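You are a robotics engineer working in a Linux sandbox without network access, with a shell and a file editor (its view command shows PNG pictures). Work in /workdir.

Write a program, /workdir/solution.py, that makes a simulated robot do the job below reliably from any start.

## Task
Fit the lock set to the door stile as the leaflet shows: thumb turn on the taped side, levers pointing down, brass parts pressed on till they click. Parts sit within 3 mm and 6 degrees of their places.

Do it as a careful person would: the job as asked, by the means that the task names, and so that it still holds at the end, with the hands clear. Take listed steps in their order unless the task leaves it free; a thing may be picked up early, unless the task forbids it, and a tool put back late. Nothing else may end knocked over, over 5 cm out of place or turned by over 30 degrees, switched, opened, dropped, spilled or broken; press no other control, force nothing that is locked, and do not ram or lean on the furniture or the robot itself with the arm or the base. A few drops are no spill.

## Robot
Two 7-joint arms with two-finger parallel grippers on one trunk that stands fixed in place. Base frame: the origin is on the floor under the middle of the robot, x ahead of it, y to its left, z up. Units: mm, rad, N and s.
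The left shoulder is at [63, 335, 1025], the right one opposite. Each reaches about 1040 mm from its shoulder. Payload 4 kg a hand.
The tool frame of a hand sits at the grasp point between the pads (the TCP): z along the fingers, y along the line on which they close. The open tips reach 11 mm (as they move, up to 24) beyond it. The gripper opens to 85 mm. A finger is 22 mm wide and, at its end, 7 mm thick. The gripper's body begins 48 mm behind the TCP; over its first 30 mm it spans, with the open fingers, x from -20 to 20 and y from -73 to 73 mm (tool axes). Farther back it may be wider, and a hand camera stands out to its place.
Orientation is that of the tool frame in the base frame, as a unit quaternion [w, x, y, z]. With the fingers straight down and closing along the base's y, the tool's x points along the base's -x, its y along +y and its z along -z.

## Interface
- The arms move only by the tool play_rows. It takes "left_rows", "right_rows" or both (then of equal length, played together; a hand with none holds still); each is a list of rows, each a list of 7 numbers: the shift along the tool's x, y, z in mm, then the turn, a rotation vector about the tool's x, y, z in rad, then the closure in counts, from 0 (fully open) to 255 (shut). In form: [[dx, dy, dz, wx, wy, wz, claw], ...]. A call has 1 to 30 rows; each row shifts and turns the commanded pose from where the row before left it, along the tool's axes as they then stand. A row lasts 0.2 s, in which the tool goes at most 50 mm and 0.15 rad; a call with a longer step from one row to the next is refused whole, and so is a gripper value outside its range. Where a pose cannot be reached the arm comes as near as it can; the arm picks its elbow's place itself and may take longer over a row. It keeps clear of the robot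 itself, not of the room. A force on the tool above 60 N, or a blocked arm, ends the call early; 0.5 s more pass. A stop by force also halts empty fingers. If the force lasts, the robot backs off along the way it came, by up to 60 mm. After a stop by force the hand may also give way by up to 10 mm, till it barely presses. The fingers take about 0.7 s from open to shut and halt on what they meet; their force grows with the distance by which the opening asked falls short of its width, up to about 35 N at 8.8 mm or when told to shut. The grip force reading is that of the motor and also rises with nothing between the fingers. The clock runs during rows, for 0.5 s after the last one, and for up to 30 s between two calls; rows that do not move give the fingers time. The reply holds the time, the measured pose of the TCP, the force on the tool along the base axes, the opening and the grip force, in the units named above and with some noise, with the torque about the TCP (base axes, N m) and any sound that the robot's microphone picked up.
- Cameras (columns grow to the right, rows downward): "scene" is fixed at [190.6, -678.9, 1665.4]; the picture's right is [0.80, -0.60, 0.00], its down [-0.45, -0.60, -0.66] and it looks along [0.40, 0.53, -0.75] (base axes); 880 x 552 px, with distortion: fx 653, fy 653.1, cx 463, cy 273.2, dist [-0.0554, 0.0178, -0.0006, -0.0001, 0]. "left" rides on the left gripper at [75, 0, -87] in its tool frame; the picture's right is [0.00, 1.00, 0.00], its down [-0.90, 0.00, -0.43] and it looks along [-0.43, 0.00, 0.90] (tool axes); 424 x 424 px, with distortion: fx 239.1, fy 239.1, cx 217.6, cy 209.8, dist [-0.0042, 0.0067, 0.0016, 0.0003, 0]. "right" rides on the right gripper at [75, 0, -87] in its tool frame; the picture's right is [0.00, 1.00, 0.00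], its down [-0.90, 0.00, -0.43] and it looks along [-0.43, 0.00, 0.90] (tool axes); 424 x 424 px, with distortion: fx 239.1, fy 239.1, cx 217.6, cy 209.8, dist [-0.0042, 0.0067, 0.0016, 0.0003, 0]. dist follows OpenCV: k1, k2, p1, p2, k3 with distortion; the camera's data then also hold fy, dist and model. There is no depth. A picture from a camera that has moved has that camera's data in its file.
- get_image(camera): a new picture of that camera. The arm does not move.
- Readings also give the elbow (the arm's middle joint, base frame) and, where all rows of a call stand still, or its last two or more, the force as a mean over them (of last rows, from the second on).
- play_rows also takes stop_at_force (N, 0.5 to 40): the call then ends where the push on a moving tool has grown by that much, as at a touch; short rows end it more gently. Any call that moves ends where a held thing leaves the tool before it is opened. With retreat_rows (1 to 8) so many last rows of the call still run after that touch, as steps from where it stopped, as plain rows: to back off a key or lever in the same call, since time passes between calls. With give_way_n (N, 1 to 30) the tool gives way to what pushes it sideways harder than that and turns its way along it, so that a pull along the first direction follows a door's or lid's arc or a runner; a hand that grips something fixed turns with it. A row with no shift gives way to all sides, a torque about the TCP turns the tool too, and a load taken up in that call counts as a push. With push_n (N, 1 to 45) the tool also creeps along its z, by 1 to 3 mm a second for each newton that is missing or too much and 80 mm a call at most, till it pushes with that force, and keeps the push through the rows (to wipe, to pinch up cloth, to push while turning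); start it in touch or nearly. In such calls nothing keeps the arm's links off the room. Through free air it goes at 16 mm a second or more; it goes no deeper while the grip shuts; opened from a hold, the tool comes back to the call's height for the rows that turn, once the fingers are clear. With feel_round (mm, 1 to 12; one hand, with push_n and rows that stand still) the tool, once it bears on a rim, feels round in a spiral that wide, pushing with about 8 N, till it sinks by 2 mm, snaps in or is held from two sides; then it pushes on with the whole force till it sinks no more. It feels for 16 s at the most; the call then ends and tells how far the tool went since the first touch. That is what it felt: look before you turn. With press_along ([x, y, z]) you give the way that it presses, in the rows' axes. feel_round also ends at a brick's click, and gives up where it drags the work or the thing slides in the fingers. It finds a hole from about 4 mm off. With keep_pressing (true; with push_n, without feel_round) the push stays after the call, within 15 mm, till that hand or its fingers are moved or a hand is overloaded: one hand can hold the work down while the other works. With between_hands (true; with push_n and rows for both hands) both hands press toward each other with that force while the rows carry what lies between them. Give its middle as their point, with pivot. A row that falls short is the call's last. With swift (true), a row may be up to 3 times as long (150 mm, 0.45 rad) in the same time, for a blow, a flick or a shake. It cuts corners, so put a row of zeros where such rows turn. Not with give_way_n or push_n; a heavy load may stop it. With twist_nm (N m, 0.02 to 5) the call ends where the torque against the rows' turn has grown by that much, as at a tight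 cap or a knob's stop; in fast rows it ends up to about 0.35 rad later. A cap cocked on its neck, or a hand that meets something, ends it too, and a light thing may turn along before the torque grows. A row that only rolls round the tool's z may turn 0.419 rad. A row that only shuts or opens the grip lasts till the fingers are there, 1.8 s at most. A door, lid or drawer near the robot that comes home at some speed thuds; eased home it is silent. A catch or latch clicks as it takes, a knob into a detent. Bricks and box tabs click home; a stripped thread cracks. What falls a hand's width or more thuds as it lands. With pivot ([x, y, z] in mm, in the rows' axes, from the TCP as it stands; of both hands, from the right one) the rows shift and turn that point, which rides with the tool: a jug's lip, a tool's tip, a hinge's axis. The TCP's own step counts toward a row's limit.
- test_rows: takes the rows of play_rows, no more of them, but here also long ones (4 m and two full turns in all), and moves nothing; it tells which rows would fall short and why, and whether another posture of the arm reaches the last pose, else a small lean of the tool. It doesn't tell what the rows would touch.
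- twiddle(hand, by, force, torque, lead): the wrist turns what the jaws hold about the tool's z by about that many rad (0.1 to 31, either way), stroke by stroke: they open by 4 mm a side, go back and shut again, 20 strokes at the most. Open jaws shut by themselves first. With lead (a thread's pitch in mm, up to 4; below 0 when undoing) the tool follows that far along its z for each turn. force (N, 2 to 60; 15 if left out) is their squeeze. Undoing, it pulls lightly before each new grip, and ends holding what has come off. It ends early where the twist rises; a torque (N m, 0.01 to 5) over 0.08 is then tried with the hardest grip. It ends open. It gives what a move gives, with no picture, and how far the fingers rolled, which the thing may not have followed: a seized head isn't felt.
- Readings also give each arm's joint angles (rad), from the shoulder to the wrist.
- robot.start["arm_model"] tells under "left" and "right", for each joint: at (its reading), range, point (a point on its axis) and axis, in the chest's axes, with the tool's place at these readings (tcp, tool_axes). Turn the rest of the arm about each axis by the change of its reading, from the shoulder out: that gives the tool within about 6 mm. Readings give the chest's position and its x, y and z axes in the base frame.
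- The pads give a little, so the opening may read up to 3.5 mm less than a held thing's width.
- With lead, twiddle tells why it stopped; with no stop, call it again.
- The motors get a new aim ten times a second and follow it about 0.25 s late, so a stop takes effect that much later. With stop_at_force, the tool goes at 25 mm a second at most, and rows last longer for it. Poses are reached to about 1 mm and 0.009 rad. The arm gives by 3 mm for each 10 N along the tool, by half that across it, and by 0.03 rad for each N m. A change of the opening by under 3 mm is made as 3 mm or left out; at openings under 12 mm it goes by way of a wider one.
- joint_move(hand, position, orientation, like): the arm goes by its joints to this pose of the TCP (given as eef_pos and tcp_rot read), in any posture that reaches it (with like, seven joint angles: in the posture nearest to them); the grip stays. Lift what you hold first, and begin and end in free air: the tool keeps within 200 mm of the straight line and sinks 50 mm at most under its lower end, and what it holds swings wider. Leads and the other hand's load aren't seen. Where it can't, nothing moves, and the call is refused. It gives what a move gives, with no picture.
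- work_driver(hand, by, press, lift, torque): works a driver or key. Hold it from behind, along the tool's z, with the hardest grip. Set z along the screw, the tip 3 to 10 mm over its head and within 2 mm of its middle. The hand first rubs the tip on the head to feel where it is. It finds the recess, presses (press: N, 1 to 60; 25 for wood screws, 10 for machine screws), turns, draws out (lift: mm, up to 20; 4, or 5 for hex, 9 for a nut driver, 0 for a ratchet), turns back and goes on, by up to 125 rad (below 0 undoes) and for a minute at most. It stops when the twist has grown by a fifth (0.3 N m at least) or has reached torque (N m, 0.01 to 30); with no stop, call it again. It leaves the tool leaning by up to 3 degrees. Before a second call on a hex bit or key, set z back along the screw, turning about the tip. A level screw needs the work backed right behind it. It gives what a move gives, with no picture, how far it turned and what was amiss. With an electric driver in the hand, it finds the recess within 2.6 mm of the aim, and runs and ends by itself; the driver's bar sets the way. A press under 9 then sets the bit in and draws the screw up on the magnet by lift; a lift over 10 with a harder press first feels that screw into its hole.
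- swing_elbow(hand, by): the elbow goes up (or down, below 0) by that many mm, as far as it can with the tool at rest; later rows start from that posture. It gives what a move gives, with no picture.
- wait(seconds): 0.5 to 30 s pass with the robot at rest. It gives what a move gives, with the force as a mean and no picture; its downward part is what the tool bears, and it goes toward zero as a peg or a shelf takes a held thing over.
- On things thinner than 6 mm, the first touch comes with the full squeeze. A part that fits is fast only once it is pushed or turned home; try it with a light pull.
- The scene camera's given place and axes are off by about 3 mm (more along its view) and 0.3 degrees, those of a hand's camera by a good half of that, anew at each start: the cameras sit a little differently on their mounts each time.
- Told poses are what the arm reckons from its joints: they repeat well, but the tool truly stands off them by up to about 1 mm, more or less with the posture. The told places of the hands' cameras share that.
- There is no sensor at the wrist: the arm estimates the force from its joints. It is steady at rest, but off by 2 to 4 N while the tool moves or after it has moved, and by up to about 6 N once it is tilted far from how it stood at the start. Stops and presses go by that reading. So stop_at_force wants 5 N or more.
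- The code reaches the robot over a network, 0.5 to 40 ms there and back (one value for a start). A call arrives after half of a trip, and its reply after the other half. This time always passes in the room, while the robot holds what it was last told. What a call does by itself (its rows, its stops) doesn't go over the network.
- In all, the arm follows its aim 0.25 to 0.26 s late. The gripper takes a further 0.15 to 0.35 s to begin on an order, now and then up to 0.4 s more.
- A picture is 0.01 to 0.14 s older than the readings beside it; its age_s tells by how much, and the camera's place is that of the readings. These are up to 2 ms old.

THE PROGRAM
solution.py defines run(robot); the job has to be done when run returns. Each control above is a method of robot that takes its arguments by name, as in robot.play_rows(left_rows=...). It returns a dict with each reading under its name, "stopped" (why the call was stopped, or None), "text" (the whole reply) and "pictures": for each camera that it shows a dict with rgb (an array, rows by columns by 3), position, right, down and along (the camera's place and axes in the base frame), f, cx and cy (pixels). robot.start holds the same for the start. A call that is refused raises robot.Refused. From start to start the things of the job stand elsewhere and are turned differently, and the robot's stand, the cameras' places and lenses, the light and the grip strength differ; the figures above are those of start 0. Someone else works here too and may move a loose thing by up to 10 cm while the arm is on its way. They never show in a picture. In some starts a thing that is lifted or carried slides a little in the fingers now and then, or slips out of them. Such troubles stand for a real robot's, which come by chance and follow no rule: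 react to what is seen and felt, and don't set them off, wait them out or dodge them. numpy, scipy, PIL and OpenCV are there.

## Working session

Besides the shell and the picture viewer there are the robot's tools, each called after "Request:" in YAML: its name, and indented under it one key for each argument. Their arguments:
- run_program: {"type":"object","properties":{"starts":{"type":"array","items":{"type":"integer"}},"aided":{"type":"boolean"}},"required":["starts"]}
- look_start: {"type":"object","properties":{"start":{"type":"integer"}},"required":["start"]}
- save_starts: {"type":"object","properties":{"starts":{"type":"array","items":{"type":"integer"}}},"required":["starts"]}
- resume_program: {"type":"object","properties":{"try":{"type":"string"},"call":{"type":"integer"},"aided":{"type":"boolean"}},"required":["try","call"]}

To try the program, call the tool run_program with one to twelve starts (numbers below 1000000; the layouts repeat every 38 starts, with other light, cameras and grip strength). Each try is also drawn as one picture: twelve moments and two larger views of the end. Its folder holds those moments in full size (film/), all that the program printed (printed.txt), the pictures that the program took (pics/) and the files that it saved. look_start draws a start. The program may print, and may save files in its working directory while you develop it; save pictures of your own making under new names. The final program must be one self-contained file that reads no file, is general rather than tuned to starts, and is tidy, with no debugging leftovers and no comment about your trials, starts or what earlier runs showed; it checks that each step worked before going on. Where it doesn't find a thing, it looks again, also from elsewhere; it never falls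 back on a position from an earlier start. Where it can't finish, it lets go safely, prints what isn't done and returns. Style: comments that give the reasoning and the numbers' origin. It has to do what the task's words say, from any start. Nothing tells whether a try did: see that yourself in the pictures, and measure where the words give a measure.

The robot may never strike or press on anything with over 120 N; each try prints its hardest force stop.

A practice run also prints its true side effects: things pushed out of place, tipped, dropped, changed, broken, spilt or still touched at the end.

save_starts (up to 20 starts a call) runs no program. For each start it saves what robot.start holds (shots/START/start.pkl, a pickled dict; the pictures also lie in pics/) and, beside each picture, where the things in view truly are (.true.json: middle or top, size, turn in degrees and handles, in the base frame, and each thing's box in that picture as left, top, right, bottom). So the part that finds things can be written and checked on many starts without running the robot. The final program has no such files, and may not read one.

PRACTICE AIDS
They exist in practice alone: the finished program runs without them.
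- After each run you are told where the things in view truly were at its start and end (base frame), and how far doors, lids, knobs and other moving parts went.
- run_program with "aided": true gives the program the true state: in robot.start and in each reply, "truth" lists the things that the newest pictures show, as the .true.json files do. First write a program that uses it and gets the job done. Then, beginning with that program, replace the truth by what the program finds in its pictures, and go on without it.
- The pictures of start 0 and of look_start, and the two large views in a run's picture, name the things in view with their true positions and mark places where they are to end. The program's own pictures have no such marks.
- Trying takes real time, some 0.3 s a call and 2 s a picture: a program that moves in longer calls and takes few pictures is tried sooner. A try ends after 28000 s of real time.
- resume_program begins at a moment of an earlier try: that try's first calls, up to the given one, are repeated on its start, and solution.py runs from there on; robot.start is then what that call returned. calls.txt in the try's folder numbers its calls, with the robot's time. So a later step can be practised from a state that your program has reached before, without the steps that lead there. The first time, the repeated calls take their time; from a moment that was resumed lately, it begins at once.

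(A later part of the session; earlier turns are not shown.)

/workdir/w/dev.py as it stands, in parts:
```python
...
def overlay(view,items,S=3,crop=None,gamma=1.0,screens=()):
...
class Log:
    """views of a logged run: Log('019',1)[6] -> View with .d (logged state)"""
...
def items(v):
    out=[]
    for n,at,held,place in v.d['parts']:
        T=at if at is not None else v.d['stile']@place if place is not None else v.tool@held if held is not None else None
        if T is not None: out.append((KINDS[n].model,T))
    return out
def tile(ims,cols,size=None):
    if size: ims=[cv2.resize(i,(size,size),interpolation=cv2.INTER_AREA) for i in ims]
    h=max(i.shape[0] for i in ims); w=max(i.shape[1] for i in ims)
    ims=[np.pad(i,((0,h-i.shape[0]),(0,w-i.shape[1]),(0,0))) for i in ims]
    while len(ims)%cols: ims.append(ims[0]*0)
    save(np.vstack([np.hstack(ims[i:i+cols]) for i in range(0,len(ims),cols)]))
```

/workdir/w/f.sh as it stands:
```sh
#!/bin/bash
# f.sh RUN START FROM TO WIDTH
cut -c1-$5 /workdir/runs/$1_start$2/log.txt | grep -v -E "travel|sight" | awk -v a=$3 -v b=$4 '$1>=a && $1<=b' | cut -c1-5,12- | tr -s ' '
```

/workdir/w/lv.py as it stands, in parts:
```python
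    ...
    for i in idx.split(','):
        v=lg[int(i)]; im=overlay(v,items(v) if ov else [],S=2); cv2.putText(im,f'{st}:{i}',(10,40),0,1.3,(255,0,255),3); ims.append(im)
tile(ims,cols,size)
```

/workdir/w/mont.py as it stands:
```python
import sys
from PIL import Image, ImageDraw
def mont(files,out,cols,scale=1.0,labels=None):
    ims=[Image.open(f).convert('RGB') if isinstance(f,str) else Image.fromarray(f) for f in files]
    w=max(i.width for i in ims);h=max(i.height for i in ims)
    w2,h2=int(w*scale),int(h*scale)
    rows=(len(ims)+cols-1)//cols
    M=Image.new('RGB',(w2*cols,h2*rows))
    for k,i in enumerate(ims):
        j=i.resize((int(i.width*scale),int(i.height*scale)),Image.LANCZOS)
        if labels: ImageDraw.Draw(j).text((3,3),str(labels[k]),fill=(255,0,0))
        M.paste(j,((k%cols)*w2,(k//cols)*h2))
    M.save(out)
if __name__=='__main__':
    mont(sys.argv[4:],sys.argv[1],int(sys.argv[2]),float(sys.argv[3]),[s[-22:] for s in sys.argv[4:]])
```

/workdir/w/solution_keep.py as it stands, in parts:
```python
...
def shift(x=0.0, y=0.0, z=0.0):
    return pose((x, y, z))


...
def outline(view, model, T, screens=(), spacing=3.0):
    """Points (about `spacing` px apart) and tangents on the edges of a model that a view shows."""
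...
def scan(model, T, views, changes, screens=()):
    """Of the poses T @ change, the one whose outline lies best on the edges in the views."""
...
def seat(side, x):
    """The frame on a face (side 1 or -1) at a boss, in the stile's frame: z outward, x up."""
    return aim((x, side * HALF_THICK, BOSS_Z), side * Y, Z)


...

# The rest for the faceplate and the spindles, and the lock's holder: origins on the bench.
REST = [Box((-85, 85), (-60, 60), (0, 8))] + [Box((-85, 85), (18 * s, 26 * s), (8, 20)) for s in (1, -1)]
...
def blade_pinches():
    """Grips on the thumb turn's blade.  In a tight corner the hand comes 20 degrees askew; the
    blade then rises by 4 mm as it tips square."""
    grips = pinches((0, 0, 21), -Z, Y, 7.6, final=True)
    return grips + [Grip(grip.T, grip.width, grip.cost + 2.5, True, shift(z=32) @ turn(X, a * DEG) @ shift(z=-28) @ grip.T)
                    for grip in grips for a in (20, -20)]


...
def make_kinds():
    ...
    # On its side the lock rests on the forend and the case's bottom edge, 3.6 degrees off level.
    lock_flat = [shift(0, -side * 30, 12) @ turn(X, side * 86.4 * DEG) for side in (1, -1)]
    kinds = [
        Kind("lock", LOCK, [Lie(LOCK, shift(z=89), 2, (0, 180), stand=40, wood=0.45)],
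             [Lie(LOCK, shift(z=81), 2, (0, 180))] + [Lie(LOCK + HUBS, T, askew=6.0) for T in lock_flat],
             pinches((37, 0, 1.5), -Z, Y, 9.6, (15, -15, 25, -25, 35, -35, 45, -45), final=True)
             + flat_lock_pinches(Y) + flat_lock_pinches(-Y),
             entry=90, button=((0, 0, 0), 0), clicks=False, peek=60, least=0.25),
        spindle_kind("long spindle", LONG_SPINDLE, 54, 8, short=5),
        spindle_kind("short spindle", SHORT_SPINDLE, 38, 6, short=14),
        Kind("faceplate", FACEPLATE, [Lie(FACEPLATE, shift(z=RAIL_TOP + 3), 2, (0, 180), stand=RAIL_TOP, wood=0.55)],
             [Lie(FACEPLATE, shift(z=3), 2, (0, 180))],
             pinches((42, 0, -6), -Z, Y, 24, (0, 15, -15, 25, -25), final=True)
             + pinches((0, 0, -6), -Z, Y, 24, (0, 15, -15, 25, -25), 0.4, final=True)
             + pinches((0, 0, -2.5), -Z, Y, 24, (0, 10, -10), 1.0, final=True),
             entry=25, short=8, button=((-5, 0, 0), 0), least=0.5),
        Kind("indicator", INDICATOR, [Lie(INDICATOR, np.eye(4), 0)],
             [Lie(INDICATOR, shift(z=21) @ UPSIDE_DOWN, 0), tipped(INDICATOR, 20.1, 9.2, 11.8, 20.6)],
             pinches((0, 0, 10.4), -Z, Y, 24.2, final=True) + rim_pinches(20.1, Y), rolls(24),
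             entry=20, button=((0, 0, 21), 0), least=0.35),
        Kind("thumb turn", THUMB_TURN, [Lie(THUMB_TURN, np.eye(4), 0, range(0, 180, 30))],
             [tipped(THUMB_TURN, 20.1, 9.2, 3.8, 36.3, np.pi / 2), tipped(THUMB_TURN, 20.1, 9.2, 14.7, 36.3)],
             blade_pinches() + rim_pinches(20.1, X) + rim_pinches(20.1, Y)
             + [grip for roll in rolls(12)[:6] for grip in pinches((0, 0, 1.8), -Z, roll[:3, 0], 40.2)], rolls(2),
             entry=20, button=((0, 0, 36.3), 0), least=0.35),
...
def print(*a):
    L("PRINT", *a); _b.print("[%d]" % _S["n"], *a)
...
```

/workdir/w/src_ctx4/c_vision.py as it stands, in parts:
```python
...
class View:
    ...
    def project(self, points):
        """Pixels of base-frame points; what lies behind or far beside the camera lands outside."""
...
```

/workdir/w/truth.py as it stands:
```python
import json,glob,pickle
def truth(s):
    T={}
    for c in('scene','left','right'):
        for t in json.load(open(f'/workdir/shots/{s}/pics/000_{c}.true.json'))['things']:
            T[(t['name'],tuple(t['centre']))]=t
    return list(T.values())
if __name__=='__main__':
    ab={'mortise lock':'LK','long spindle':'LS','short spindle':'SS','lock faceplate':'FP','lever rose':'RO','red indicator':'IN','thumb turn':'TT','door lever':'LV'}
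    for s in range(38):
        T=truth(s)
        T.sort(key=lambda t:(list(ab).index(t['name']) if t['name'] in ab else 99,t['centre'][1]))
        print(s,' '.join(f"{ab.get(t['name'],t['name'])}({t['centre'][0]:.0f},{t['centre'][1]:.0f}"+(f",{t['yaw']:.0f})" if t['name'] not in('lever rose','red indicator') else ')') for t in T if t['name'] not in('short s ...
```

View /workdir/w/m.png

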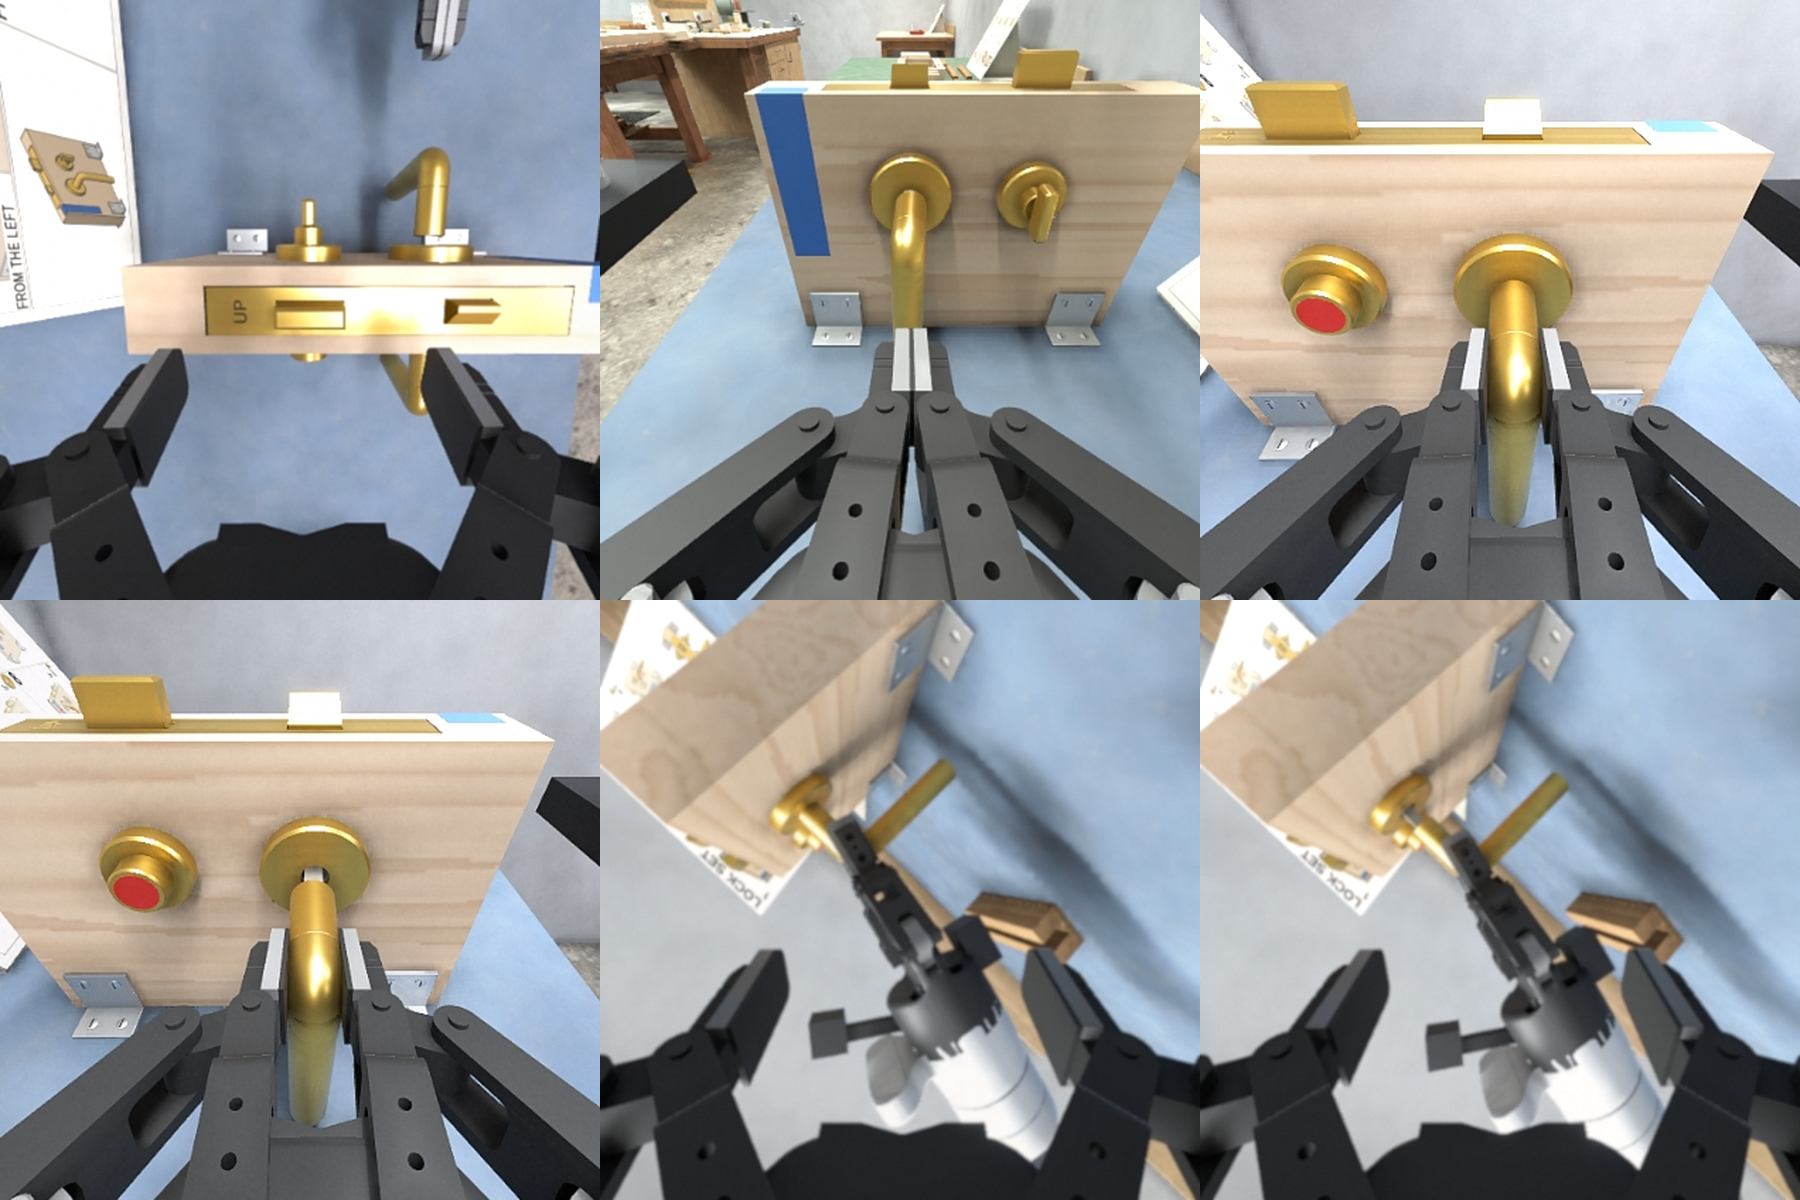

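```bash
cd /workdir/w; echo $PYTHONPATH; cat > zr.py <<'E'
# zr.py RUN start:idx:x,y,z ...  zoomed crops round a point
from dev import *
run=sys.argv[1]; ims=[]
for a in sys.argv[2:]:
    st,idx,p=a.split(':'); lg=Log(run,st); p=np.array(eval(p),float)
    for i in idx.split(','):
        v=lg[int(i)]; u=v.project(p[None])
        u=(u[0] if isinstance(u,tuple) else u).reshape(-1)[:2]; r=int(45*239/np.linalg.norm(v.eye-p))
        im=overlay(v,[],S=1); im=cv2.copyMakeBorder(im,200,200,200,200,0); x,y=int(u[0])+200,int(u[1])+200
        im=cv2.resize(im[y-r:y+r,x-r:x+r],(400,400),interpolation=cv2.INTER_CUBIC); cv2.putText(im,f'{st}:{i}',(10,30),0,0.9,(255,0,255),2); ims.append(im)
tile(ims,4,400)
E
grep -n "def " ../src/c_vision.py; python zr.py 032 524:71,72,73,76:647,149,745 524:84,86,88,92:531,-16,861
```

```text
9:def line(a, b, step):
17:def circle(frame, radius, step):
24:def slab(origin, way, low, high):
32:    def __init__(self, xs, ys, zs, frame=None, drawn=True):
37:    def edges(self, eye, step):
45:    def hides(self, eye, points, grow):
54:    def __init__(self, a, b, radius, rims=(0, 1), drawn=True):
60:    def edges(self, eye, step):
70:    def hides(self, eye, points, grow):
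86:    def hides(self, eye, points, grow):
91:    def __init__(self, at, axis, radius):
94:    def edges(self, eye, step):
99:    def __init__(self, *corners):
102:    def edges(self, eye, step):
107:def posed(model, T):
115:def window(xs, ys, z):
120:def hidden(model, T, eye, points, grow=-SKIN):
129:    def __init__(self, picture, frame=None, screens=()):
139:    def project(self, points):
151:    def colours(self, pixels):
156:    def sees(self, points, screens=()):
164:def outline(view, model, T, screens=(), spacing=3.0):
177:def clearness(contrast):
182:def scan(model, T, views, changes, screens=()):
202:def spread(x=0.0, y=0.0, z=0.0, step=1.0, turns=(np.eye(4),)):
215:    def __init__(self, view, model, T, reach, screens=()):
235:    def match(self, T, width):
246:def fit(model, T, views, slack, reach=6.0, screens=()):
```

View /workdir/w/m.png

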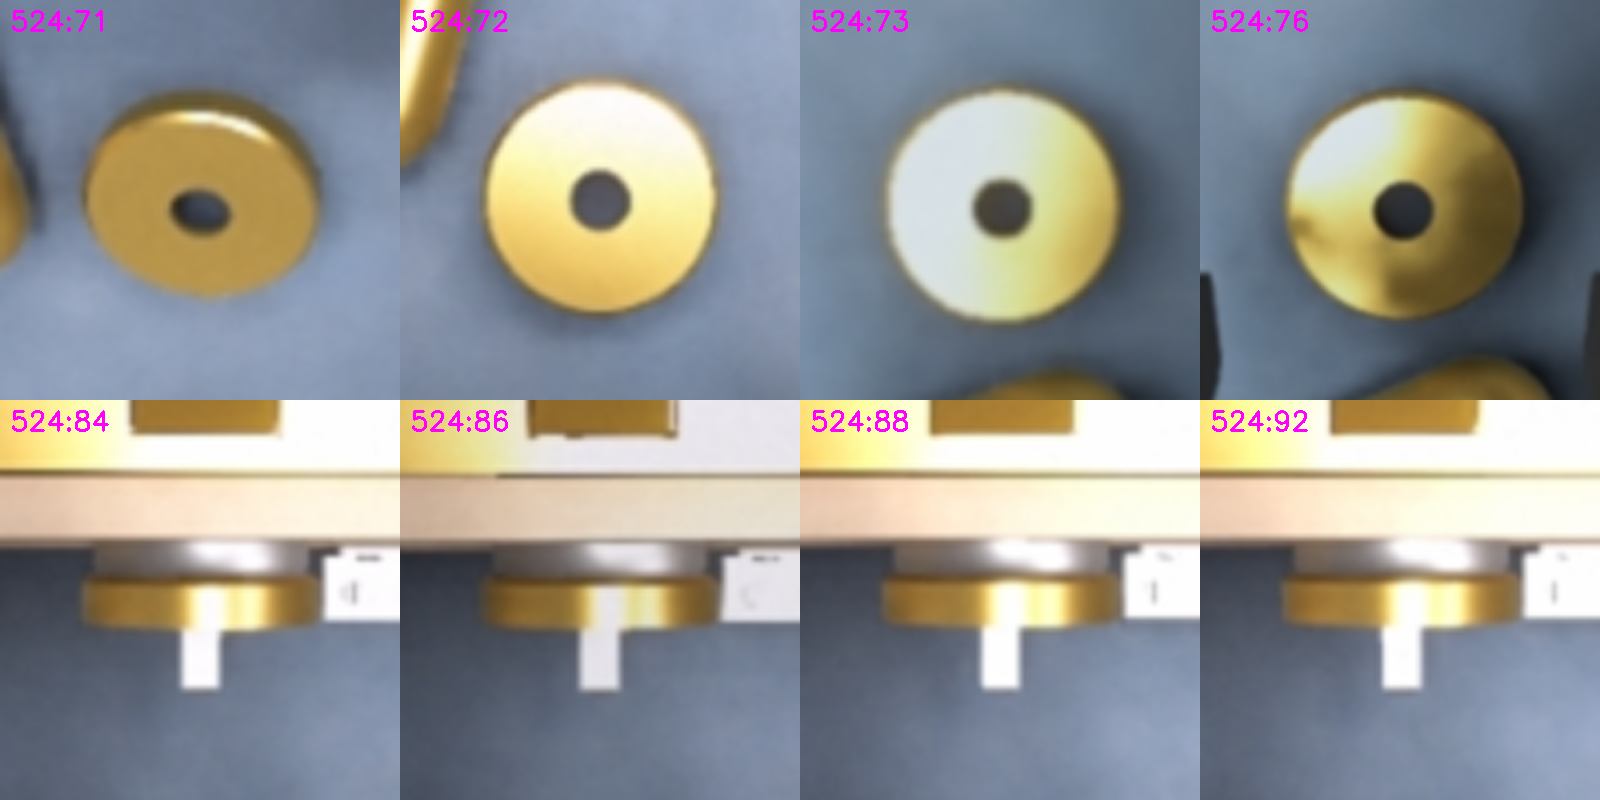

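```bash
cd /workdir/w; sed -n 84,274p ../src/c_vision.py; sed -n '/^class Log/,$p' dev.py
```

```text
    drawn = True

    def hides(self, eye, points, grow):
        return np.zeros(points.shape[:-1], bool)


class Ring(Mark):
    def __init__(self, at, axis, radius):
        self.frame, self.radius = aim(at, axis, np.eye(3)[np.argmin(np.abs(axis))]), radius

    def edges(self, eye, step):
        yield circle(self.frame, self.radius, step)


class Path(Mark):
    def __init__(self, *corners):
        self.corners, self.frame = corners, np.eye(4)

    def edges(self, eye, step):
        for a, b in zip(self.corners, self.corners[1:]):
            yield line(*apply(self.frame, [a, b]), step)


def posed(model, T):
    """A copy of a model, moved by T within its frame."""
    model = [copy.copy(solid) for solid in model]
    for solid in model:
        solid.frame = T @ solid.frame
    return model


def window(xs, ys, z):
    """A level rectangle."""
    return Path(*[(xs[i], ys[j], z) for i, j in ((0, 0), (1, 0), (1, 1), (0, 1), (0, 0))])


def hidden(model, T, eye, points, grow=-SKIN):
    """Which of the points the model at pose T hides from the eye."""
    eye, points = apply(inv(T), eye), apply(inv(T), points)
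    return np.any([solid.hides(eye, points, grow) for solid in model], axis=0)


class View:
    """A picture, its camera's pose (x right, y down, z ahead) and what stands in its way."""

    def __init__(self, picture, frame=None, screens=()):
        told = aim(picture["position"], picture["along"], np.array(picture["right"], float))
        self.frame = told if frame is None else frame
        self.eye = self.frame[:3, 3]
        self.focal = np.array([picture["f"], picture.get("fy", picture["f"])])
        self.centre = np.array([picture["cx"], picture["cy"]])
        self.lens = np.array(picture.get("dist", np.zeros(5)), float)
        self.rgb = cv2.GaussianBlur(np.asarray(picture["rgb"], np.float32), (0, 0), 0.6)
        self.screens = list(screens)

    def project(self, points):
        """Pixels of base-frame points; what lies behind or far beside the camera lands outside."""
        q = apply(inv(self.frame), points)
        depth = np.maximum(q[..., 2], 1e-3)
        x, y = np.clip(q[..., 0] / depth, -2, 2), np.clip(q[..., 1] / depth, -2, 2)
        k1, k2, p1, p2, k3 = self.lens
        r = x * x + y * y
        bulge = 1 + r * (k1 + r * (k2 + r * k3))
        u = x * bulge + 2 * p1 * x * y + p2 * (r + 2 * x * x)
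        v = y * bulge + 2 * p2 * x * y + p1 * (r + 2 * y * y)
        return np.stack([u, v], -1) * self.focal + self.centre

    def colours(self, pixels):
        pixels = np.asarray(pixels, np.float32)
        return cv2.remap(self.rgb, pixels[..., 0], pixels[..., 1], cv2.INTER_LINEAR,
                         borderMode=cv2.BORDER_REPLICATE)

    def sees(self, points, screens=()):
        pixels = self.project(points)
        seen = np.all((pixels > 3) & (pixels < np.array(self.rgb.shape[1::-1]) - 4), axis=-1)
        for model, T in self.screens + list(screens):
            seen &= ~hidden(model, T, self.eye, points, grow=0.8)
        return seen


def outline(view, model, T, screens=(), spacing=3.0):
    """Points (about `spacing` px apart) and tangents on the edges of a model that a view shows."""
    eye = apply(inv(T), view.eye)
    step = spacing * np.linalg.norm(eye) / view.focal[0]
    drawn = [edge for solid in model if solid.drawn for edge in solid.edges(eye, step)]
    points = apply(T, np.vstack([edge[0] for edge in drawn]))
    tangents = np.vstack([edge[1] for edge in drawn]) @ T[:3, :3].T
    keep = view.sees(points, screens) & ~hidden(model, T, view.eye, points)
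    # An edge seen nearly end on has no direction in the picture.
    keep &= np.abs((unit(points - view.eye) * tangents).sum(1)) < 0.97
    return points[keep], tangents[keep]


def clearness(contrast):
    """0 to 1.  A contrast of 0.1 is a plain edge, 0.03 is about the grain of a dim picture."""
    return contrast ** 2 / (contrast ** 2 + 0.1 ** 2)


def scan(model, T, views, changes, screens=()):
    """Of the poses T @ change, the one whose outline lies best on the edges in the views."""
    changes, total = np.array(changes), np.zeros(len(changes))
    for view in views:
        points, tangents = outline(view, model, T, screens, spacing=4.0)
        if not len(points):
            continue
        moved = T @ changes @ inv(T)
        for first in range(0, len(moved), 500):
            R, t = moved[first:first + 500, :3, :3], moved[first:first + 500, None, :3, 3]
            at = points @ R.transpose(0, 2, 1) + t
            pixels = view.project(at)
            along = unit(view.project(at + 0.1 * tangents @ R.transpose(0, 2, 1)) - pixels + 1e-9)
            across = along[..., ::-1] * (1, -1)
            a, b = view.colours(pixels + across), view.colours(pixels - across)
            contrast = np.linalg.norm(a - b, axis=-1) / ((a + b).mean(-1) + 60)
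            total[first:first + 500] += clearness(contrast).sum(1)
    return T @ changes[total.argmax()]


def spread(x=0.0, y=0.0, z=0.0, step=1.0, turns=(np.eye(4),)):
    """Changes for `scan`: a grid of shifts up to x, y, z either way, each with all the turns."""
    xs, ys, zs = [step * np.arange(-round(r / step), round(r / step) + 1) for r in (x, y, z)]
    changes = np.tile(np.array(turns)[:, None], (1, len(xs) * len(ys) * len(zs), 1, 1))
    changes[..., :3, 3] += np.stack(np.meshgrid(xs, ys, zs), -1).reshape(-1, 3)
    return changes.reshape(-1, 4, 4)


class Trace:
    """A model's visible edge points in one view, with the picture's contrast across each."""

    PITCH = 0.5  # px between the samples across an edge

    def __init__(self, view, model, T, reach, screens=()):
        points, tangents = outline(view, model, T, screens)
        self.view, self.local, self.count = view, apply(inv(T), points), len(points)
        if not self.count:
            return
        self.pixels = view.project(points)
        along = unit(view.project(points + 0.1 * tangents) - self.pixels)
        self.normals = along[:, ::-1] * (1, -1)
        across = np.arange(-reach - 1, reach + 1.01, self.PITCH)
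        rows = self.pixels[:, None] + across[:, None] * self.normals[:, None]
        profile = np.mean([view.colours(rows + k * along[:, None]) for k in (-1, 0, 1)], axis=0)
        # Contrast: the change of colour per pixel as a share of the brightness round the edge.
        level = profile.mean((1, 2))[:, None] + 30
        contrast = np.linalg.norm(profile[:, 2:] - profile[:, :-2], axis=2) / level
        before, here, after = contrast[:, :-2], contrast[:, 1:-1], contrast[:, 2:]
        peak = (here >= before) & (here > after)
        self.contrast = np.where(peak, here, 0)
        bend = np.where(peak, before - 2 * here + after, -1)
        self.offsets = across[2:-2] + self.PITCH * np.where(peak, (before - after) / (2 * bend), 0)

    def match(self, T, width):
        """Per point: px to the best edge within about `width`, a weight, and px per mm of shift."""
        points = apply(T, self.local)
        pixels = self.view.project(points)
        misses = self.offsets - ((pixels - self.pixels) * self.normals).sum(1)[:, None]
        merit = clearness(self.contrast) * np.exp(-0.5 * (misses / width) ** 2)
        best = np.arange(self.count), merit.argmax(1)
        slopes = [((self.view.project(points + 0.1 * e) - pixels) * self.normals).sum(1) / 0.1 for e in (X, Y, Z)]
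        return misses[best], merit[best], np.column_stack(slopes)


def fit(model, T, views, slack, reach=6.0, screens=()):
    """Refine the pose T of a model on the views.

    `slack` holds how far the pose may be off, along and about its own axes (mm, degrees), and
    `reach` how far (px) from the drawn edges the real ones are sought.  Returns the pose and the
    share of the model's visible outline that lies on an edge.
    """
    start, stiffness = T, 1 / np.maximum(np.multiply(slack, [1, 1, 1, DEG, DEG, DEG]), 1e-6) ** 2
    widths = [w for w in (12.0, 8.0, 5.0, 3.0, 2.0, 1.3) if w < reach] + [0.8, 0.6]
    for width in widths:
        traces = [Trace(view, model, T, np.ceil(2 * width + 1), screens) for view in views]
        traces = [trace for trace in traces if trace.count]
        if sum(trace.count for trace in traces) < 12:
            return start, 0.0
        for _ in range(4):
            off = inv(start) @ T
            H, g = np.diag(stiffness), -stiffness * np.r_[off[:3, 3], rotvec(off)]
            for trace in traces:
                miss, weight, slopes = trace.match(T, width)
                slopes = slopes @ T[:3, :3]
                J = np.hstack([slopes, np.cross(trace.local, slopes)])
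                # Neighbouring points share their errors, so each counts as if 1.5 widths unsure.
                weight = weight / (1.5 * width) ** 2
                H, g = H + J.T @ (weight[:, None] * J), g + J.T @ (weight * miss)
            step = np.linalg.solve(H, g)
            T = T @ shift(*step[:3]) @ turn(step[3:])
    return T, float(np.concatenate([trace.match(T, 0.8)[1] for trace in traces]).mean())


class Log:
    """views of a logged run: Log('019',1)[6] -> View with .d (logged state)"""
    def __init__(s,run,st):
        s.dir=f'/workdir/runs/{run}_start{st}'; s.d=pickle.load(open(s.dir+'/views.pkl','rb'))
        fs={h:sorted(glob.glob(f'{s.dir}/pics/*_{h}.png'),key=lambda f:int(f.split('/')[-1].split('_')[0])) for h in('left','right')}
        for d in s.d: d['file']=fs[d['arm']].pop(0) if fs[d['arm']] else None
    def __len__(s): return len(s.d)
    def __getitem__(s,i):
        d=s.d[i]; v=View(loadpic(d['file']),d['frame'],[(hand_shape(d['width']),d['tool'])]); v.d=d; v.tool=d['tool']; return v
def items(v):
    out=[]
    for n,at,held,place in v.d['parts']:
        T=at if at is not None else v.d['stile']@place if place is not None else v.tool@held if held is not None else None
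        if T is not None: out.append((KINDS[n].model,T))
    return out
def tile(ims,cols,size=None):
    if size: ims=[cv2.resize(i,(size,size),interpolation=cv2.INTER_AREA) for i in ims]
    h=max(i.shape[0] for i in ims); w=max(i.shape[1] for i in ims)
    ims=[np.pad(i,((0,h-i.shape[0]),(0,w-i.shape[1]),(0,0))) for i in ims]
    while len(ims)%cols: ims.append(ims[0]*0)
    save(np.vstack([np.hstack(ims[i:i+cols]) for i in range(0,len(ims),cols)]))
```

```bash
cd /workdir/w; cat > so1.py <<'E'
from dev import *
np.set_printoptions(precision=2,suppress=True)
lg=Log('032',524); v=lg[84]; st=v.d['stile']
st=fit(STILE,st,[v],(2,2,2,.1,.1,.5),reach=5)[0]
place=st@seat(1,LEVER_X); ims=[]
for h in (0,3,5,7,9):
    T,s=fit(ROSE,place@shift(z=h),[v],(0.7,0.7,1.5,.5,.5,1),3.0,[(STILE,st)])
    print(h,(inv(place)@T)[:3,3],s,len(outline(v,ROSE,place@shift(z=h),[(STILE,st)])[0]))
print((inv(place)@scan(ROSE,place,[v],[shift(z=z) for z in np.arange(0,37,.5)],[(STILE,st)]))[:3,3])
E
python so1.py
```

```text
0 [ 0.05 -0.41 -0.3 ] 0.6495169167663857 28
3 [ 0.02 -0.46 -0.22] 0.6472868556130525 53
5 [0.13 0.4  7.95] 0.5234778818155811 53
7 [-0.07  0.43  8.35] 0.5569254246459502 53
9 [-0.11  0.43  8.47] 0.5638519038218606 62
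[-0.  0.  8.]
```

```bash
cd /workdir; grep -H "no click" runs/0[23]*/log.txt | cut -c1-120; echo; for f in runs/02[4-9]_*/log.txt runs/03[012]_*/log.txt; do echo -n "$(echo $f | cut -c6-17) "; grep -E "====|snap|pop|thud|PRINT" $f | sed -E 's/.*======== (.*) cpu.*/|\1/; s/.*PRINT.*(slipped).*/SLIP/; s/.*PRINT.*/P/; s/.*(snap|pop|thud).*/\1/' | sed -E 's/faceplate/fp/; s/indicator/in/; s/thumb turn/tt/; s/long spindle/ls/; s/short spindle/ss/; s/right /R/; s/left /L/; s/snap/+/; s/lever/lv/; s/rose/ro/' | tr '\n' ' ' | sed 's/ |/|/g' | cut -c1-170; echo; done | grep -v "^$"
```

```text
runs/032_start524/log.txt: 725  1237   PRINT The rose sits in its place, but no click was heard.
runs/032_start534/log.txt: 653   991   PRINT The rose sits in its place, but no click was heard.

028_start512 |lock P|ss|ls P|fp +|in +|tt SLIP SLIP SLIP +|Rro +|Lro +|Llv +|Rlv + P 
028_start513 |lock|ls|ss|fp +|in +|tt SLIP +|Rro +|Lro +|Rlv +|Llv + P 
028_start514 |lock|ls|ss|fp +|in +|tt +|Lro +|Rro +|Llv thud SLIP +|Rlv thud SLIP SLIP + P 
028_start515 |lock|ss SLIP|ls|fp +|in +|tt +|Rro +|Lro +|Rlv +|Llv + P 
028_start516 |lock|ls|ss|fp +|in +|tt +|Lro +|Rro +|Llv +|Rlv + P 
028_start517 |lock|ls P|ss|fp +|in +|tt +|Lro +|Rro +|Llv +|Rlv + P 
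028_start518 |lock P P P P P P P P P P P P 
028_start519 |lock|ls SLIP P P P P P P P P P P P 
028_start520 |lock|ss|ls|fp +|in +|tt +|Rro +|Lro +|Rlv +|Llv + P 
028_start521 |lock|ss|ls|fp +|in +|tt +|Lro P +|Rro +|Rlv +|Llv + P 
028_start522 |lock|ls|ss|fp +|in +|tt +|Rro +|Lro +|Rlv +|Llv pop P P P P P P P P P P P P 
028_start523 |lock|ls|ss P P P 
032_start524 |lock|ls|ss|fp +|in +|tt +|Rro +|Lro P P|Llv +|Rlv + P 
032_start525 |lock|ls|ss|fp +|in +|tt +|Rro +|Lro +|Rlv +|Llv + P 
032_start526 |lock|ss|ls|fp +|in +|tt +|Rro +|Lro +|Llv +|Rlv + pop|in|tt|Rlv + pop|in|tt|Rlv + pop|in|tt|Rlv + pop|in|tt|Rlv + pop|in|tt|Rlv + pop|in|tt|Rlv + pop|in|tt P 
032_start527 |lock|ls|ss|fp +|in +|tt +|Rro +|Lro +|Llv +|Rlv + P 
032_start528 |lock|ss|ls|fp +|in + +|tt +|Rro +|Lro +|Llv +|Rlv + P 
032_start529 |lock SLIP|ss|ls P P P|fp +|in SLIP thud SLIP +|tt +|Lro SLIP +|Rro +|Llv SLIP +|Rlv thud SLIP + P 
032_start530 |lock|ls|ss|fp +|in +|tt +|Lro +|Rro +|Llv +|Rlv + P 
032_start531 |lock|ss|ls|fp +|in +|tt +|Lro thud SLIP P P P 
032_start532 |lock|ls|ss|fp +|in +|tt +|Lro +|Rro +|Rlv +|Llv + P 
032_start533 |lock P|ss|ls|fp +|in +|tt P P + + P pop|in|tt P P P P P + + P pop|in|tt P + + P pop|in|tt P P P P P P P P P P P P 
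032_start534 |lock|ss SLIP SLIP|ls|fp +|in +|tt +|Rro +|Lro + P|Rlv +|Llv SLIP + pop|in|tt|Rlv|Llv + pop|in|tt|Rlv|Llv SLIP + pop|in|tt|Rlv|Llv + pop|in|tt|Rlv|Llv + pop|in|tt|Rlv|Llv
032_start535 |lock|ls|ss|fp +|in SLIP SLIP +|tt +|Rro +|Lro +|Rlv +|Llv + P 
```

```bash
cd /workdir; for r in 033 036 039 045 047; do echo "== $r"; head -c 1500 runs/${r}_start534/printed.txt | cut -c1-200; echo; done; w/f.sh 032 534 815 842 200
```

```text
== 033
rest 1276.0 [581.8  27.5 861.1] [-4.0, -0.4, 1.3] [0.59, -0.07, 0.36] 18.8 None None [('long s', [581.0, -51.0, 863.0], 0), ('door l', [581.0, -111.0, 818.0], 90), ('door l', [582.0, 11.0, 818.0], 90)
rest 1277.1 [581.8  27.5 861.1] [-3.8, -0.6, 1.5] [0.62, -0.07, 0.33] 18.8 None None [('long s', [581.0, -51.0, 863.0], 0), ('door l', [581.0, -111.0, 818.0], 90), ('door l', [582.0, 11.0, 818.0], 90)
rest 1278.2 [581.8  27.5 861.1] [-3.8, -0.6, 1.3] [0.6, -0.06, 0.31] 18.8 None None [('long s', [581.0, -51.0, 863.0], 0), ('door l', [581.0, -111.0, 818.0], 90), ('door l', [582.0, 11.0, 818.0], 90)]
open 1279.5 [583.1  27.6 861.5] [-0.9, -2.6, -0.4] [0.3, -0.05, 0.19] 30.4 pop None [('long s', [581.0, -51.0, 863.0], 0), ('door l', [581.0, -111.0, 818.0], 90), ('door l', [632.0, 93.0, 752.0], 93)]
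rest 1280.7 [583.   27.6 861.4] [-1.1, -2.7, -0.4] [0.3, -0.05, 0.22] 30.4 None None [('long s', [581.0, -51.0, 863.0], 0), ('door l', [581.0, -111.0, 818.0], 90), ('door l', [637.0, 92.0, 749.0], 90)
rest 1281.8 [583.1  27.6 861.4] [-1.1, -2.7, -0.4] [0.3, -0.05, 0.22] 30.4 None None [('long s', [581.0, -51.0, 863.0], 0), ('door l', [581.0, -111.0, 818.0], 90), ('door l', [637.0, 92.0, 749.0], 90)
back 1282.9 [582.9  36.  861.4] [-0.9, -3.1, 0.8] [0.44, 0.08, 0.15] 30.4 None None [('long s', [581.0, -51.0, 863.0], 0), ('door l', [581.0, -111.0, 818.0], 90), ('door l', [637.0, 92.0, 749.0], 90)]
back 1284.0 [582.8  43.9 861.6] [-0.9, -3.0, -0.8] [0.19, -0.17, 0.24] 30.4 None None [('

== 036
pull [582.8  41.  861. ] [-1.1, -3.0, 0.2] [0.28, -0.05, 0.09] 18.8 pop  581,-111,818 583,24,817
in [582.5  30.9 860.9] [-1.7, -2.0, -0.7] [0.23, 0.15, 0.15] 18.8   581,-111,818 583,14,817
open [582.7  30.9 861.3] [-0.4, -2.4, -0.6] [0.25, 0.19, 0.02] 31.2   581,-111,818 537,72,756
rest [582.7  30.9 861.2] [-0.4, -2.5, -0.7] [0.25, 0.19, 0.02] 31.2   581,-111,818 527,69,749
back [582.9  81.  861. ] [-2.2, -3.5, 0.3] [0.36, -0.11, 0.38] 31.2   581,-111,818 527,69,749
fwd [582.1  67.  857.6] [-2.2, -2.3, 1.3] [0.43, -0.11, 0.43] 0.0   581,-54,863 581,-111,818 527,69,749
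push [582.6  64.7 857.7] [-0.7, -1.8, -0.6] [0.3, 0.01, 0.27] 0.0   581,-54,863 581,-111,818 527,69,749
push [583.   63.5 857.7] [0.2, -2.6, -1.4] [0.22, 0.09, 0.02] 0.0   581,-54,863 581,-111,818 527,69,749
push [582.9  61.  857.6] [-0.5, -0.5, -1.3] [0.22, 0.06, 0.25] 0.0   581,-54,863 581,-111,818 527,69,749
push [582.8  58.9 857.7] [0.4, -1.0, 0.2] [0.26, 0.01, 0.07] 0.0   581,-54,863 581,-111,818 527,69,749
push [582.8  57.3 857.7] [-0.5, -0.9, -0.2] [0.19, 0.06, 0.06] 0.0   581,-54,863 581,-111,818 527,69,749
push [582.7  55.1 858.7] [-0.4, -1.4, -0.9] [0.09, 0.1, 0.13] 0.0   581,-54,863 581,-111,818 527,69,749
push [583.1  53.4 858.5] [-0.5, -1.5, -0.3] [0.24, 0.1, 0.16] 0.0   581,-54,863 581,-111,818 527,69,749
push [583.   51.2 858.5] [-0.5, -1.2, -0.5] [0.26, 0.13, 0.15] 0.0   581,-54,863 581,-111,818 527,69,749
push [583.   49.6 858.4] [0.3, -1.7, 0.0] [0.37, 0.17, 0.05] 0.0   581,-54,863 581,-111,818

== 039
x [581.9  41.9 860.6] [-0.3, -2.5, -0.1] [0.31, 0.04, 0.16] 18.8   581,-49,863 581,-111,818 582,25,817
x [580.6  41.7 861.3] [-0.4, -2.7, 0.0] [0.43, 0.03, 0.12] 18.8   581,-49,863 581,-111,818 581,25,818
x [580.6  41.6 861. ] [-0.3, -2.4, 0.0] [0.39, 0.02, 0.14] 18.8   581,-49,863 581,-111,818 581,25,817
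x [580.1  41.2 860.9] [1.9, -2.8, -0.2] [0.36, 0.02, 0.28] 18.8   581,-49,863 581,-111,818 581,25,817
x [582.5  41.5 861.2] [-2.5, -2.9, -0.1] [0.23, -0.06, 0.24] 18.8   581,-50,863 581,-111,818 583,25,817
x [582.9  41.5 861. ] [-3.6, -2.5, -0.2] [0.19, -0.02, 0.11] 18.8   581,-50,863 581,-111,818 583,25,817
x [583.4  41.1 860.8] [-5.2, -1.0, 0.1] [0.13, -0.05, 0.15] 18.8   581,-50,863 581,-111,818 583,24,817
x [583.5  41.  860.8] [-5.9, -1.4, 0.2] [0.14, -0.05, 0.12] 18.8   581,-50,863 581,-111,818 584,24,817
x [580.7  41.2 861. ] [-0.8, -3.0, 0.0] [0.42, -0.01, 0.23] 18.8   581,-50,863 581,-111,818 581,25,817
z [581.1  41.3 860.1] [-0.3, -3.2, 0.5] [0.42, 0.05, 0.21] 18.8   581,-50,863 581,-111,818 581,24,816
z [581.2  41.3 859.8] [-0.3, -3.3, 2.9] [0.32, 0.06, 0.2] 18.8   581,-50,863 581,-111,818 581,24,816
z [581.2  41.3 859.7] [-0.3, -3.1, 3.8] [0.3, 0.07, 0.18] 18.8   581,-50,863 581,-111,818 581,24,816
z [580.9  41.5 861.8] [-0.4, -2.7, 0.3] [0.39, 0.02, 0.05] 18.8   581,-50,863 581,-111,818 581,25,818
z [581.3  41.3 862.5] [-0.4, -2.3, 0.2] [0.38, 0.08, 0.1] 18.8   581,-50,863 581,-111,818 581,25,819
z [581.3  41.2 862.9] [-0.1, -2.2, 0.0] [0.56, 0.12, 0.06] 18.8   5

== 045
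rest [581.8  27.5 861.1] [-4.0, -0.4, 1.3] [0.59, -0.07, 0.36] 18.8   581,-111,818/179,90 582,11,818/0,90
x [581.7  27.5 861.1] [-2.4, 4.1, 1.4] [0.57, -0.03, 0.19] 18.8   581,-111,818/179,90 582,11,818/0,90
open [581.7  27.6 861.4] [-0.9, -1.3, 1.2] [0.49, -0.05, 0.26] 30.4 pop  581,-111,818/179,90 611,92,770/-94,140
rest [581.7  27.5 861.1] [-0.9, -1.3, 1.3] [0.5, -0.05, 0.26] 30.4   581,-111,818/179,90 654,74,749/-104,90
x [582.1  25.6 861.4] [-0.1, 0.6, 1.5] [0.45, 0.06, 0.15] 0.0   581,-111,818/179,90 654,74,749/-104,90
open [581.2  24.7 861.3] [-0.6, -2.0, -0.5] [0.23, -0.07, 0.16] 30.8   581,-111,818/179,90 654,74,749/-104,90
x [582.2  25.6 861.6] [-1.3, -0.4, -0.2] [0.19, 0.1, 0.19] 0.0   581,-111,818/179,90 654,74,749/-104,90
open [583.1  25.1 861.3] [-1.5, -1.2, -0.1] [0.18, 0.05, 0.33] 30.8   581,-111,818/179,90 654,74,749/-104,90
x [583.5  25.4 861.7] [-1.5, 1.2, 0.5] [0.23, 0.02, 0.28] 0.0   581,-111,818/179,90 654,74,749/-104,90
open [584.3  24.5 861. ] [0.2, -1.9, -0.1] [0.38, 0.03, 0.15] 30.8   581,-111,818/179,90 654,74,749/-104,90

== 047
rest [581.8  27.5 861.1] [-3.9, -0.5, 1.4] [0.6, -0.07, 0.35] 18.8   581,-111,818/179,90 582,11,818/0,90
[[-0.002 -1.    -0.007]
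 [-0.259  0.007 -0.966]
 [ 0.966 -0.    -0.259]]
loosen [581.8  27.5 861.1] [-4.0, -0.5, 1.6] [0.6, -0.04, 0.38] 18.8   581,-111,818/179,90 582,11,818/0,90
fwd [581.7  17.  861.2] [-9.5, 12.2, -0.3] [0.26, 0.07, 0.3] 18.8   581,-111,818/179,90 582,11,818/0,90
fwd [581.6   8.8 861.4] [-8.0, 11.0, -0.7] [0.24, 0.01, 0.18] 18.8   581,-111,818/179,90 582,11,818/0,90
ease [581.6   8.8 861.4] [-4.3, -0.8, -0.8] [0.28, 0.02, 0.29] 18.8   581,-111,818/179,90 582,11,818/-1,90
open [582.9   9.  861.4] [-0.7, -1.6, -0.8] [0.2, -0.03, 0.22] 30.4 pop  581,-111,818/179,90 609,41,764/-103,127
rest [582.9   9.1 861.3] [-0.5, -1.6, -1.0] [0.18, -0.02, 0.19] 30.4   581,-111,818/179,90 634,34,749/-102,90

 819 held_pose pic108 w18.8 off [-1.2 -0. -3.1] [-0. 0.7 0. ] [0.52, 0.52] err [0.7 0.8 1.4] tilt 90/91
 824 held_pose pic110 w18.8 off [-1.7 -0.1 -0.4] [-0. 0.1 0. ] [0.73, 0.73] err [ 2.5 1.1 -1.2] tilt 89/89
 829 tare -> [-0.3 -1.2 -0.6] [-0. 0. 28.3] [ 0.1 -0. -0.1] F[0. 0. 0.] w18.8 [('l', -54.0), ('s', -49.0)]
 830 creep -> False [-0.7 1. 2.5] [ 0.1 0.2 -0.1] F[ 1. 0.7 -0.5] w18.8 [('l', -54.0), ('s', -49.0)]
 830 centre_spindle [-0.7 1. 2.5] [ 0.1 0.2 -0.1] F[ 1. 0.7 -0.5] w18.8 [('l', -54.0), ('s', -49.0)]
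 839 centre_spindle -> [-0.5 1.7 2.3] [-0.7 -0.1 0.2] F[ 0.3 -4.8 1.8] w18.8 [('l', -50.0), ('s', -49.0)]
 840 # left play_rows snap stopped in row 9 (left hand): the force on the tool changed by as much as was asked; the commanded pose now lies on the row's line, as far along as the tool got
 840 push -> 24 [-1.2 1.1 -0.1] [-0.8 -0. -0. ] F[ 2.1 -3.6 0.4] w18.8 [('l', -51.0), ('s', -49.0)]
 841 # left play_rows pop None
 842 do ======== indicator cpu 92
 842 secure 
```

```bash
cd /workdir; w/f.sh 032 534 560 655 170 | grep -v -E "refresh|pick|tare" | head -40; for s in 524 525 527 528 530 532 534 535; do python - <<E
import pickle
d=pickle.load(open('/workdir/runs/032_start$s/views.pkl','rb'))
t={}
for v in d:
    for q in v['truth'] or []:
        if isinstance(q,dict): t[q['name']+('L' if q['centre'][1]>v['stile'][1,3] else 'R')*('rose' in q['name'] or 'lever' in q['name'])]=q
print($s,[(k[:9],q['centre'],q.get('tilt')) for k,q in t.items() if any(w in k for w in ('lock','rose','stile'))])
E
done
```

```text
 560 creep -> False right at [ 581. -128.6 866.2] F[0.5 0.2 0.5] w0.0
 568 creep -> True [ 0.4 -0.2 1.1] [ 0. -0.3 0.1] F[-0.7 -0.3 1.2] w48.8 [('l', -50.0), ('s', -49.0)]
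 569 push -> 24 [ 1.1 -0.7 -1.5] [-0. -0.6 0. ] F[-0.7 0.4 3.5] w48.8 [('l', -50.0), ('s', -49.0)]
 570 push -> 38 [ 0.7 -0.3 -2.4] [-0.1 -0.7 -0.2] F[-1.7 0.7 4. ] w48.8 [('l', -50.0), ('s', -49.0)]
 571 # left play_rows snap None
 572 secure 
 579 stands_out pic81 -0.4 [0.53, 0.53] ([581.0, -23.0, 863.0], -180.0, 90)
 589 creep -> False left at [580.8 5.9 862.2] F[-2.9 8.3 0.7] w20.4
 590 push -> 24 left at [581.7 5.9 862.6] F[0.3 2.7 1.1] w21.6
 591 push -> 38 left at [581.2 5.8 862.6] F[-2.4 3.7 0. ] w23.2
 592 rub -> 10 {'circling': 2.5} left at [582.6 6.2 862.4] F[ 0.1 10. -0.3] w17.2
 593 push -> 24 left at [581.9 5.9 862.3] F[-1. 4.5 1.1] w17.2
 594 push -> 38 left at [581.6 5.9 862.6] F[-1.2 4.4 0.7] w17.2
 595 secure 
 598 stands_out pic83 -0.5 [0.53, 0.53] ([581.0, -23.0, 863.0], -180.0, 90)
 607 creep -> False left at [580.7 6.1 862.1] F[-0.7 8.5 1.9] w20.0
 608 push -> 24 left at [581.6 5.8 861.7] F[-2.2 4.9 0.8] w22.8
 609 push -> 38 left at [585.7 6. 861.6] F[-1.4 7.4 -0.1] w19.2
 610 rub -> 10 {'circling': 2.5} left at [586.8 6. 861.2] F[-0.3 9.2 0.5] w19.2
 611 push -> 24 left at [586.5 6. 861.1] F[-2.2 6.7 1.7] w18.8
 612 push -> 38 left at [585.9 6.1 861.2] F[-4.1 8.6 1.2] w15.2
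 613 secure 
 616 stands_out pic85 -0.2 [0.52, 0.52] ([581.0, -23.0, 863.0], -180.0, 90)
 625 creep -> False left at [582. 6.1 862.9] F[-2.1 6.5 -0.7] w20.0
 626 push -> 24 left at [582.4 6.3 862.6] F[0.5 3.8 0.8] w19.2
 627 push -> 38 left at [584.7 6.4 862.8] F[-1. 0.5 0.4] w17.6
 628 rub -> 10 {'circling': 2.5} left at [587.7 5.7 861.4] F[-1. 10.4 -0.7] w20.4
 629 push -> 24 left at [586.3 5.8 861.8] F[-1.8 2.4 0.4] w23.6
 630 push -> 38 left at [586.6 6.1 862.1] F[-2.1 4. -0.1] w17.2
 631 secure 
 634 stands_out pic87 -0.2 [0.55, 0.55] ([581.0, -23.0, 863.0], 180.0, 90)
 644 creep -> False left at [580.8 6. 861.6] F[0. 7.8 0.2] w20.0
 645 push -> 24 left at [582.6 6.4 861.8] F[ 0.9 3.8 -0.2] w18.8
 646 push -> 38 left at [581.1 6.1 861.9] F[-0.3 3. 0.5] w16.8
 647 rub -> 10 {'circling': 2.5} left at [581.5 6. 861.7] F[-2.5 9.3 1.5] w17.2
 648 push -> 24 left at [581.3 6. 861.8] F[-0.3 4.6 1.3] w16.8
 649 push -> 38 left at [581.2 6. 861.9] F[0.1 5.5 0.4] w16.8
 650 secure 
 653 stands_out pic89 0.0 [0.5, 0.5] ([581.0, -23.0, 863.0], -180.0, 90)
 653 PRINT The rose sits in its place, but no click was heard.
524 [('mortise l', [570.0, -50.0, 887.0], 0), ('lock face', [570.0, -50.0, 919.0], 0), ('lever ros', [531.0, -16.0, 861.0], 90), ('lever ros', [531.0, -77.0, 863.0], 90), ('lock hold', [589.0, 365.0, 760.0], 0)]
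525 [('mortise l', [570.0, 100.0, 887.0], 0), ('lock face', [570.0, 100.0, 919.0], 0), ('lever ros', [531.0, 127.0, 863.0], 90), ('lever ros', [531.0, 73.0, 863.0], 90), ('lock hold', [542.0, 406.0, 760.0], 0)]
527 [('mortise l', [620.0, -100.0, 887.0], 0), ('lock face', [620.0, -100.0, 919.0], 0), ('lever ros', [581.0, -73.0, 863.0], 90), ('lever ros', [581.0, -127.0, 863.0], 90), ('lock hold', [678.0, 201.0, 760.0], 0)]
528 [('mortise l', [570.0, 0.0, 887.0], 0), ('lock face', [570.0, 0.0, 919.0], 0), ('lever ros', [531.0, 27.0, 863.0], 90), ('lever ros', [531.0, -27.0, 863.0], 90), ('lock hold', [640.0, 435.0, 760.0], 0)]
530 [('mortise l', [620.0, 100.0, 887.0], 0), ('lock face', [620.0, 100.0, 919.0], 0), ('lever ros', [581.0, 127.0, 863.0], 90), ('lock hold', [592.0, 442.0, 760.0], 0), ('lever ros', [581.0, 73.0, 863.0], 90)]
532 [('mortise l', [670.0, -100.0, 887.0], 0), ('lock face', [670.0, -100.0, 919.0], 0), ('lever ros', [631.0, -127.0, 863.0], 90), ('lock hold', [538.0, 296.0, 760.0], 0), ('lever ros', [631.0, -73.0, 863.0], 90)]
534 [('mortise l', [620.0, -50.0, 887.0], 0), ('lock face', [620.0, -50.0, 919.0], 0), ('lever ros', [581.0, -23.0, 863.0], 90), ('lever ros', [581.0, -77.0, 863.0], 90), ('lock hold', [733.0, 217.0, 760.0], 0)]
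535 [('mortise l', [520.0, -299.0, 887.0], 0), ('lock face', [520.0, -299.0, 919.0], 0), ('lever ros', [481.0, -327.0, 863.0], 90), ('lock hold', [607.0, 121.0, 760.0], 0), ('lever ros', [481.0, -273.0, 863.0], 90)]
```

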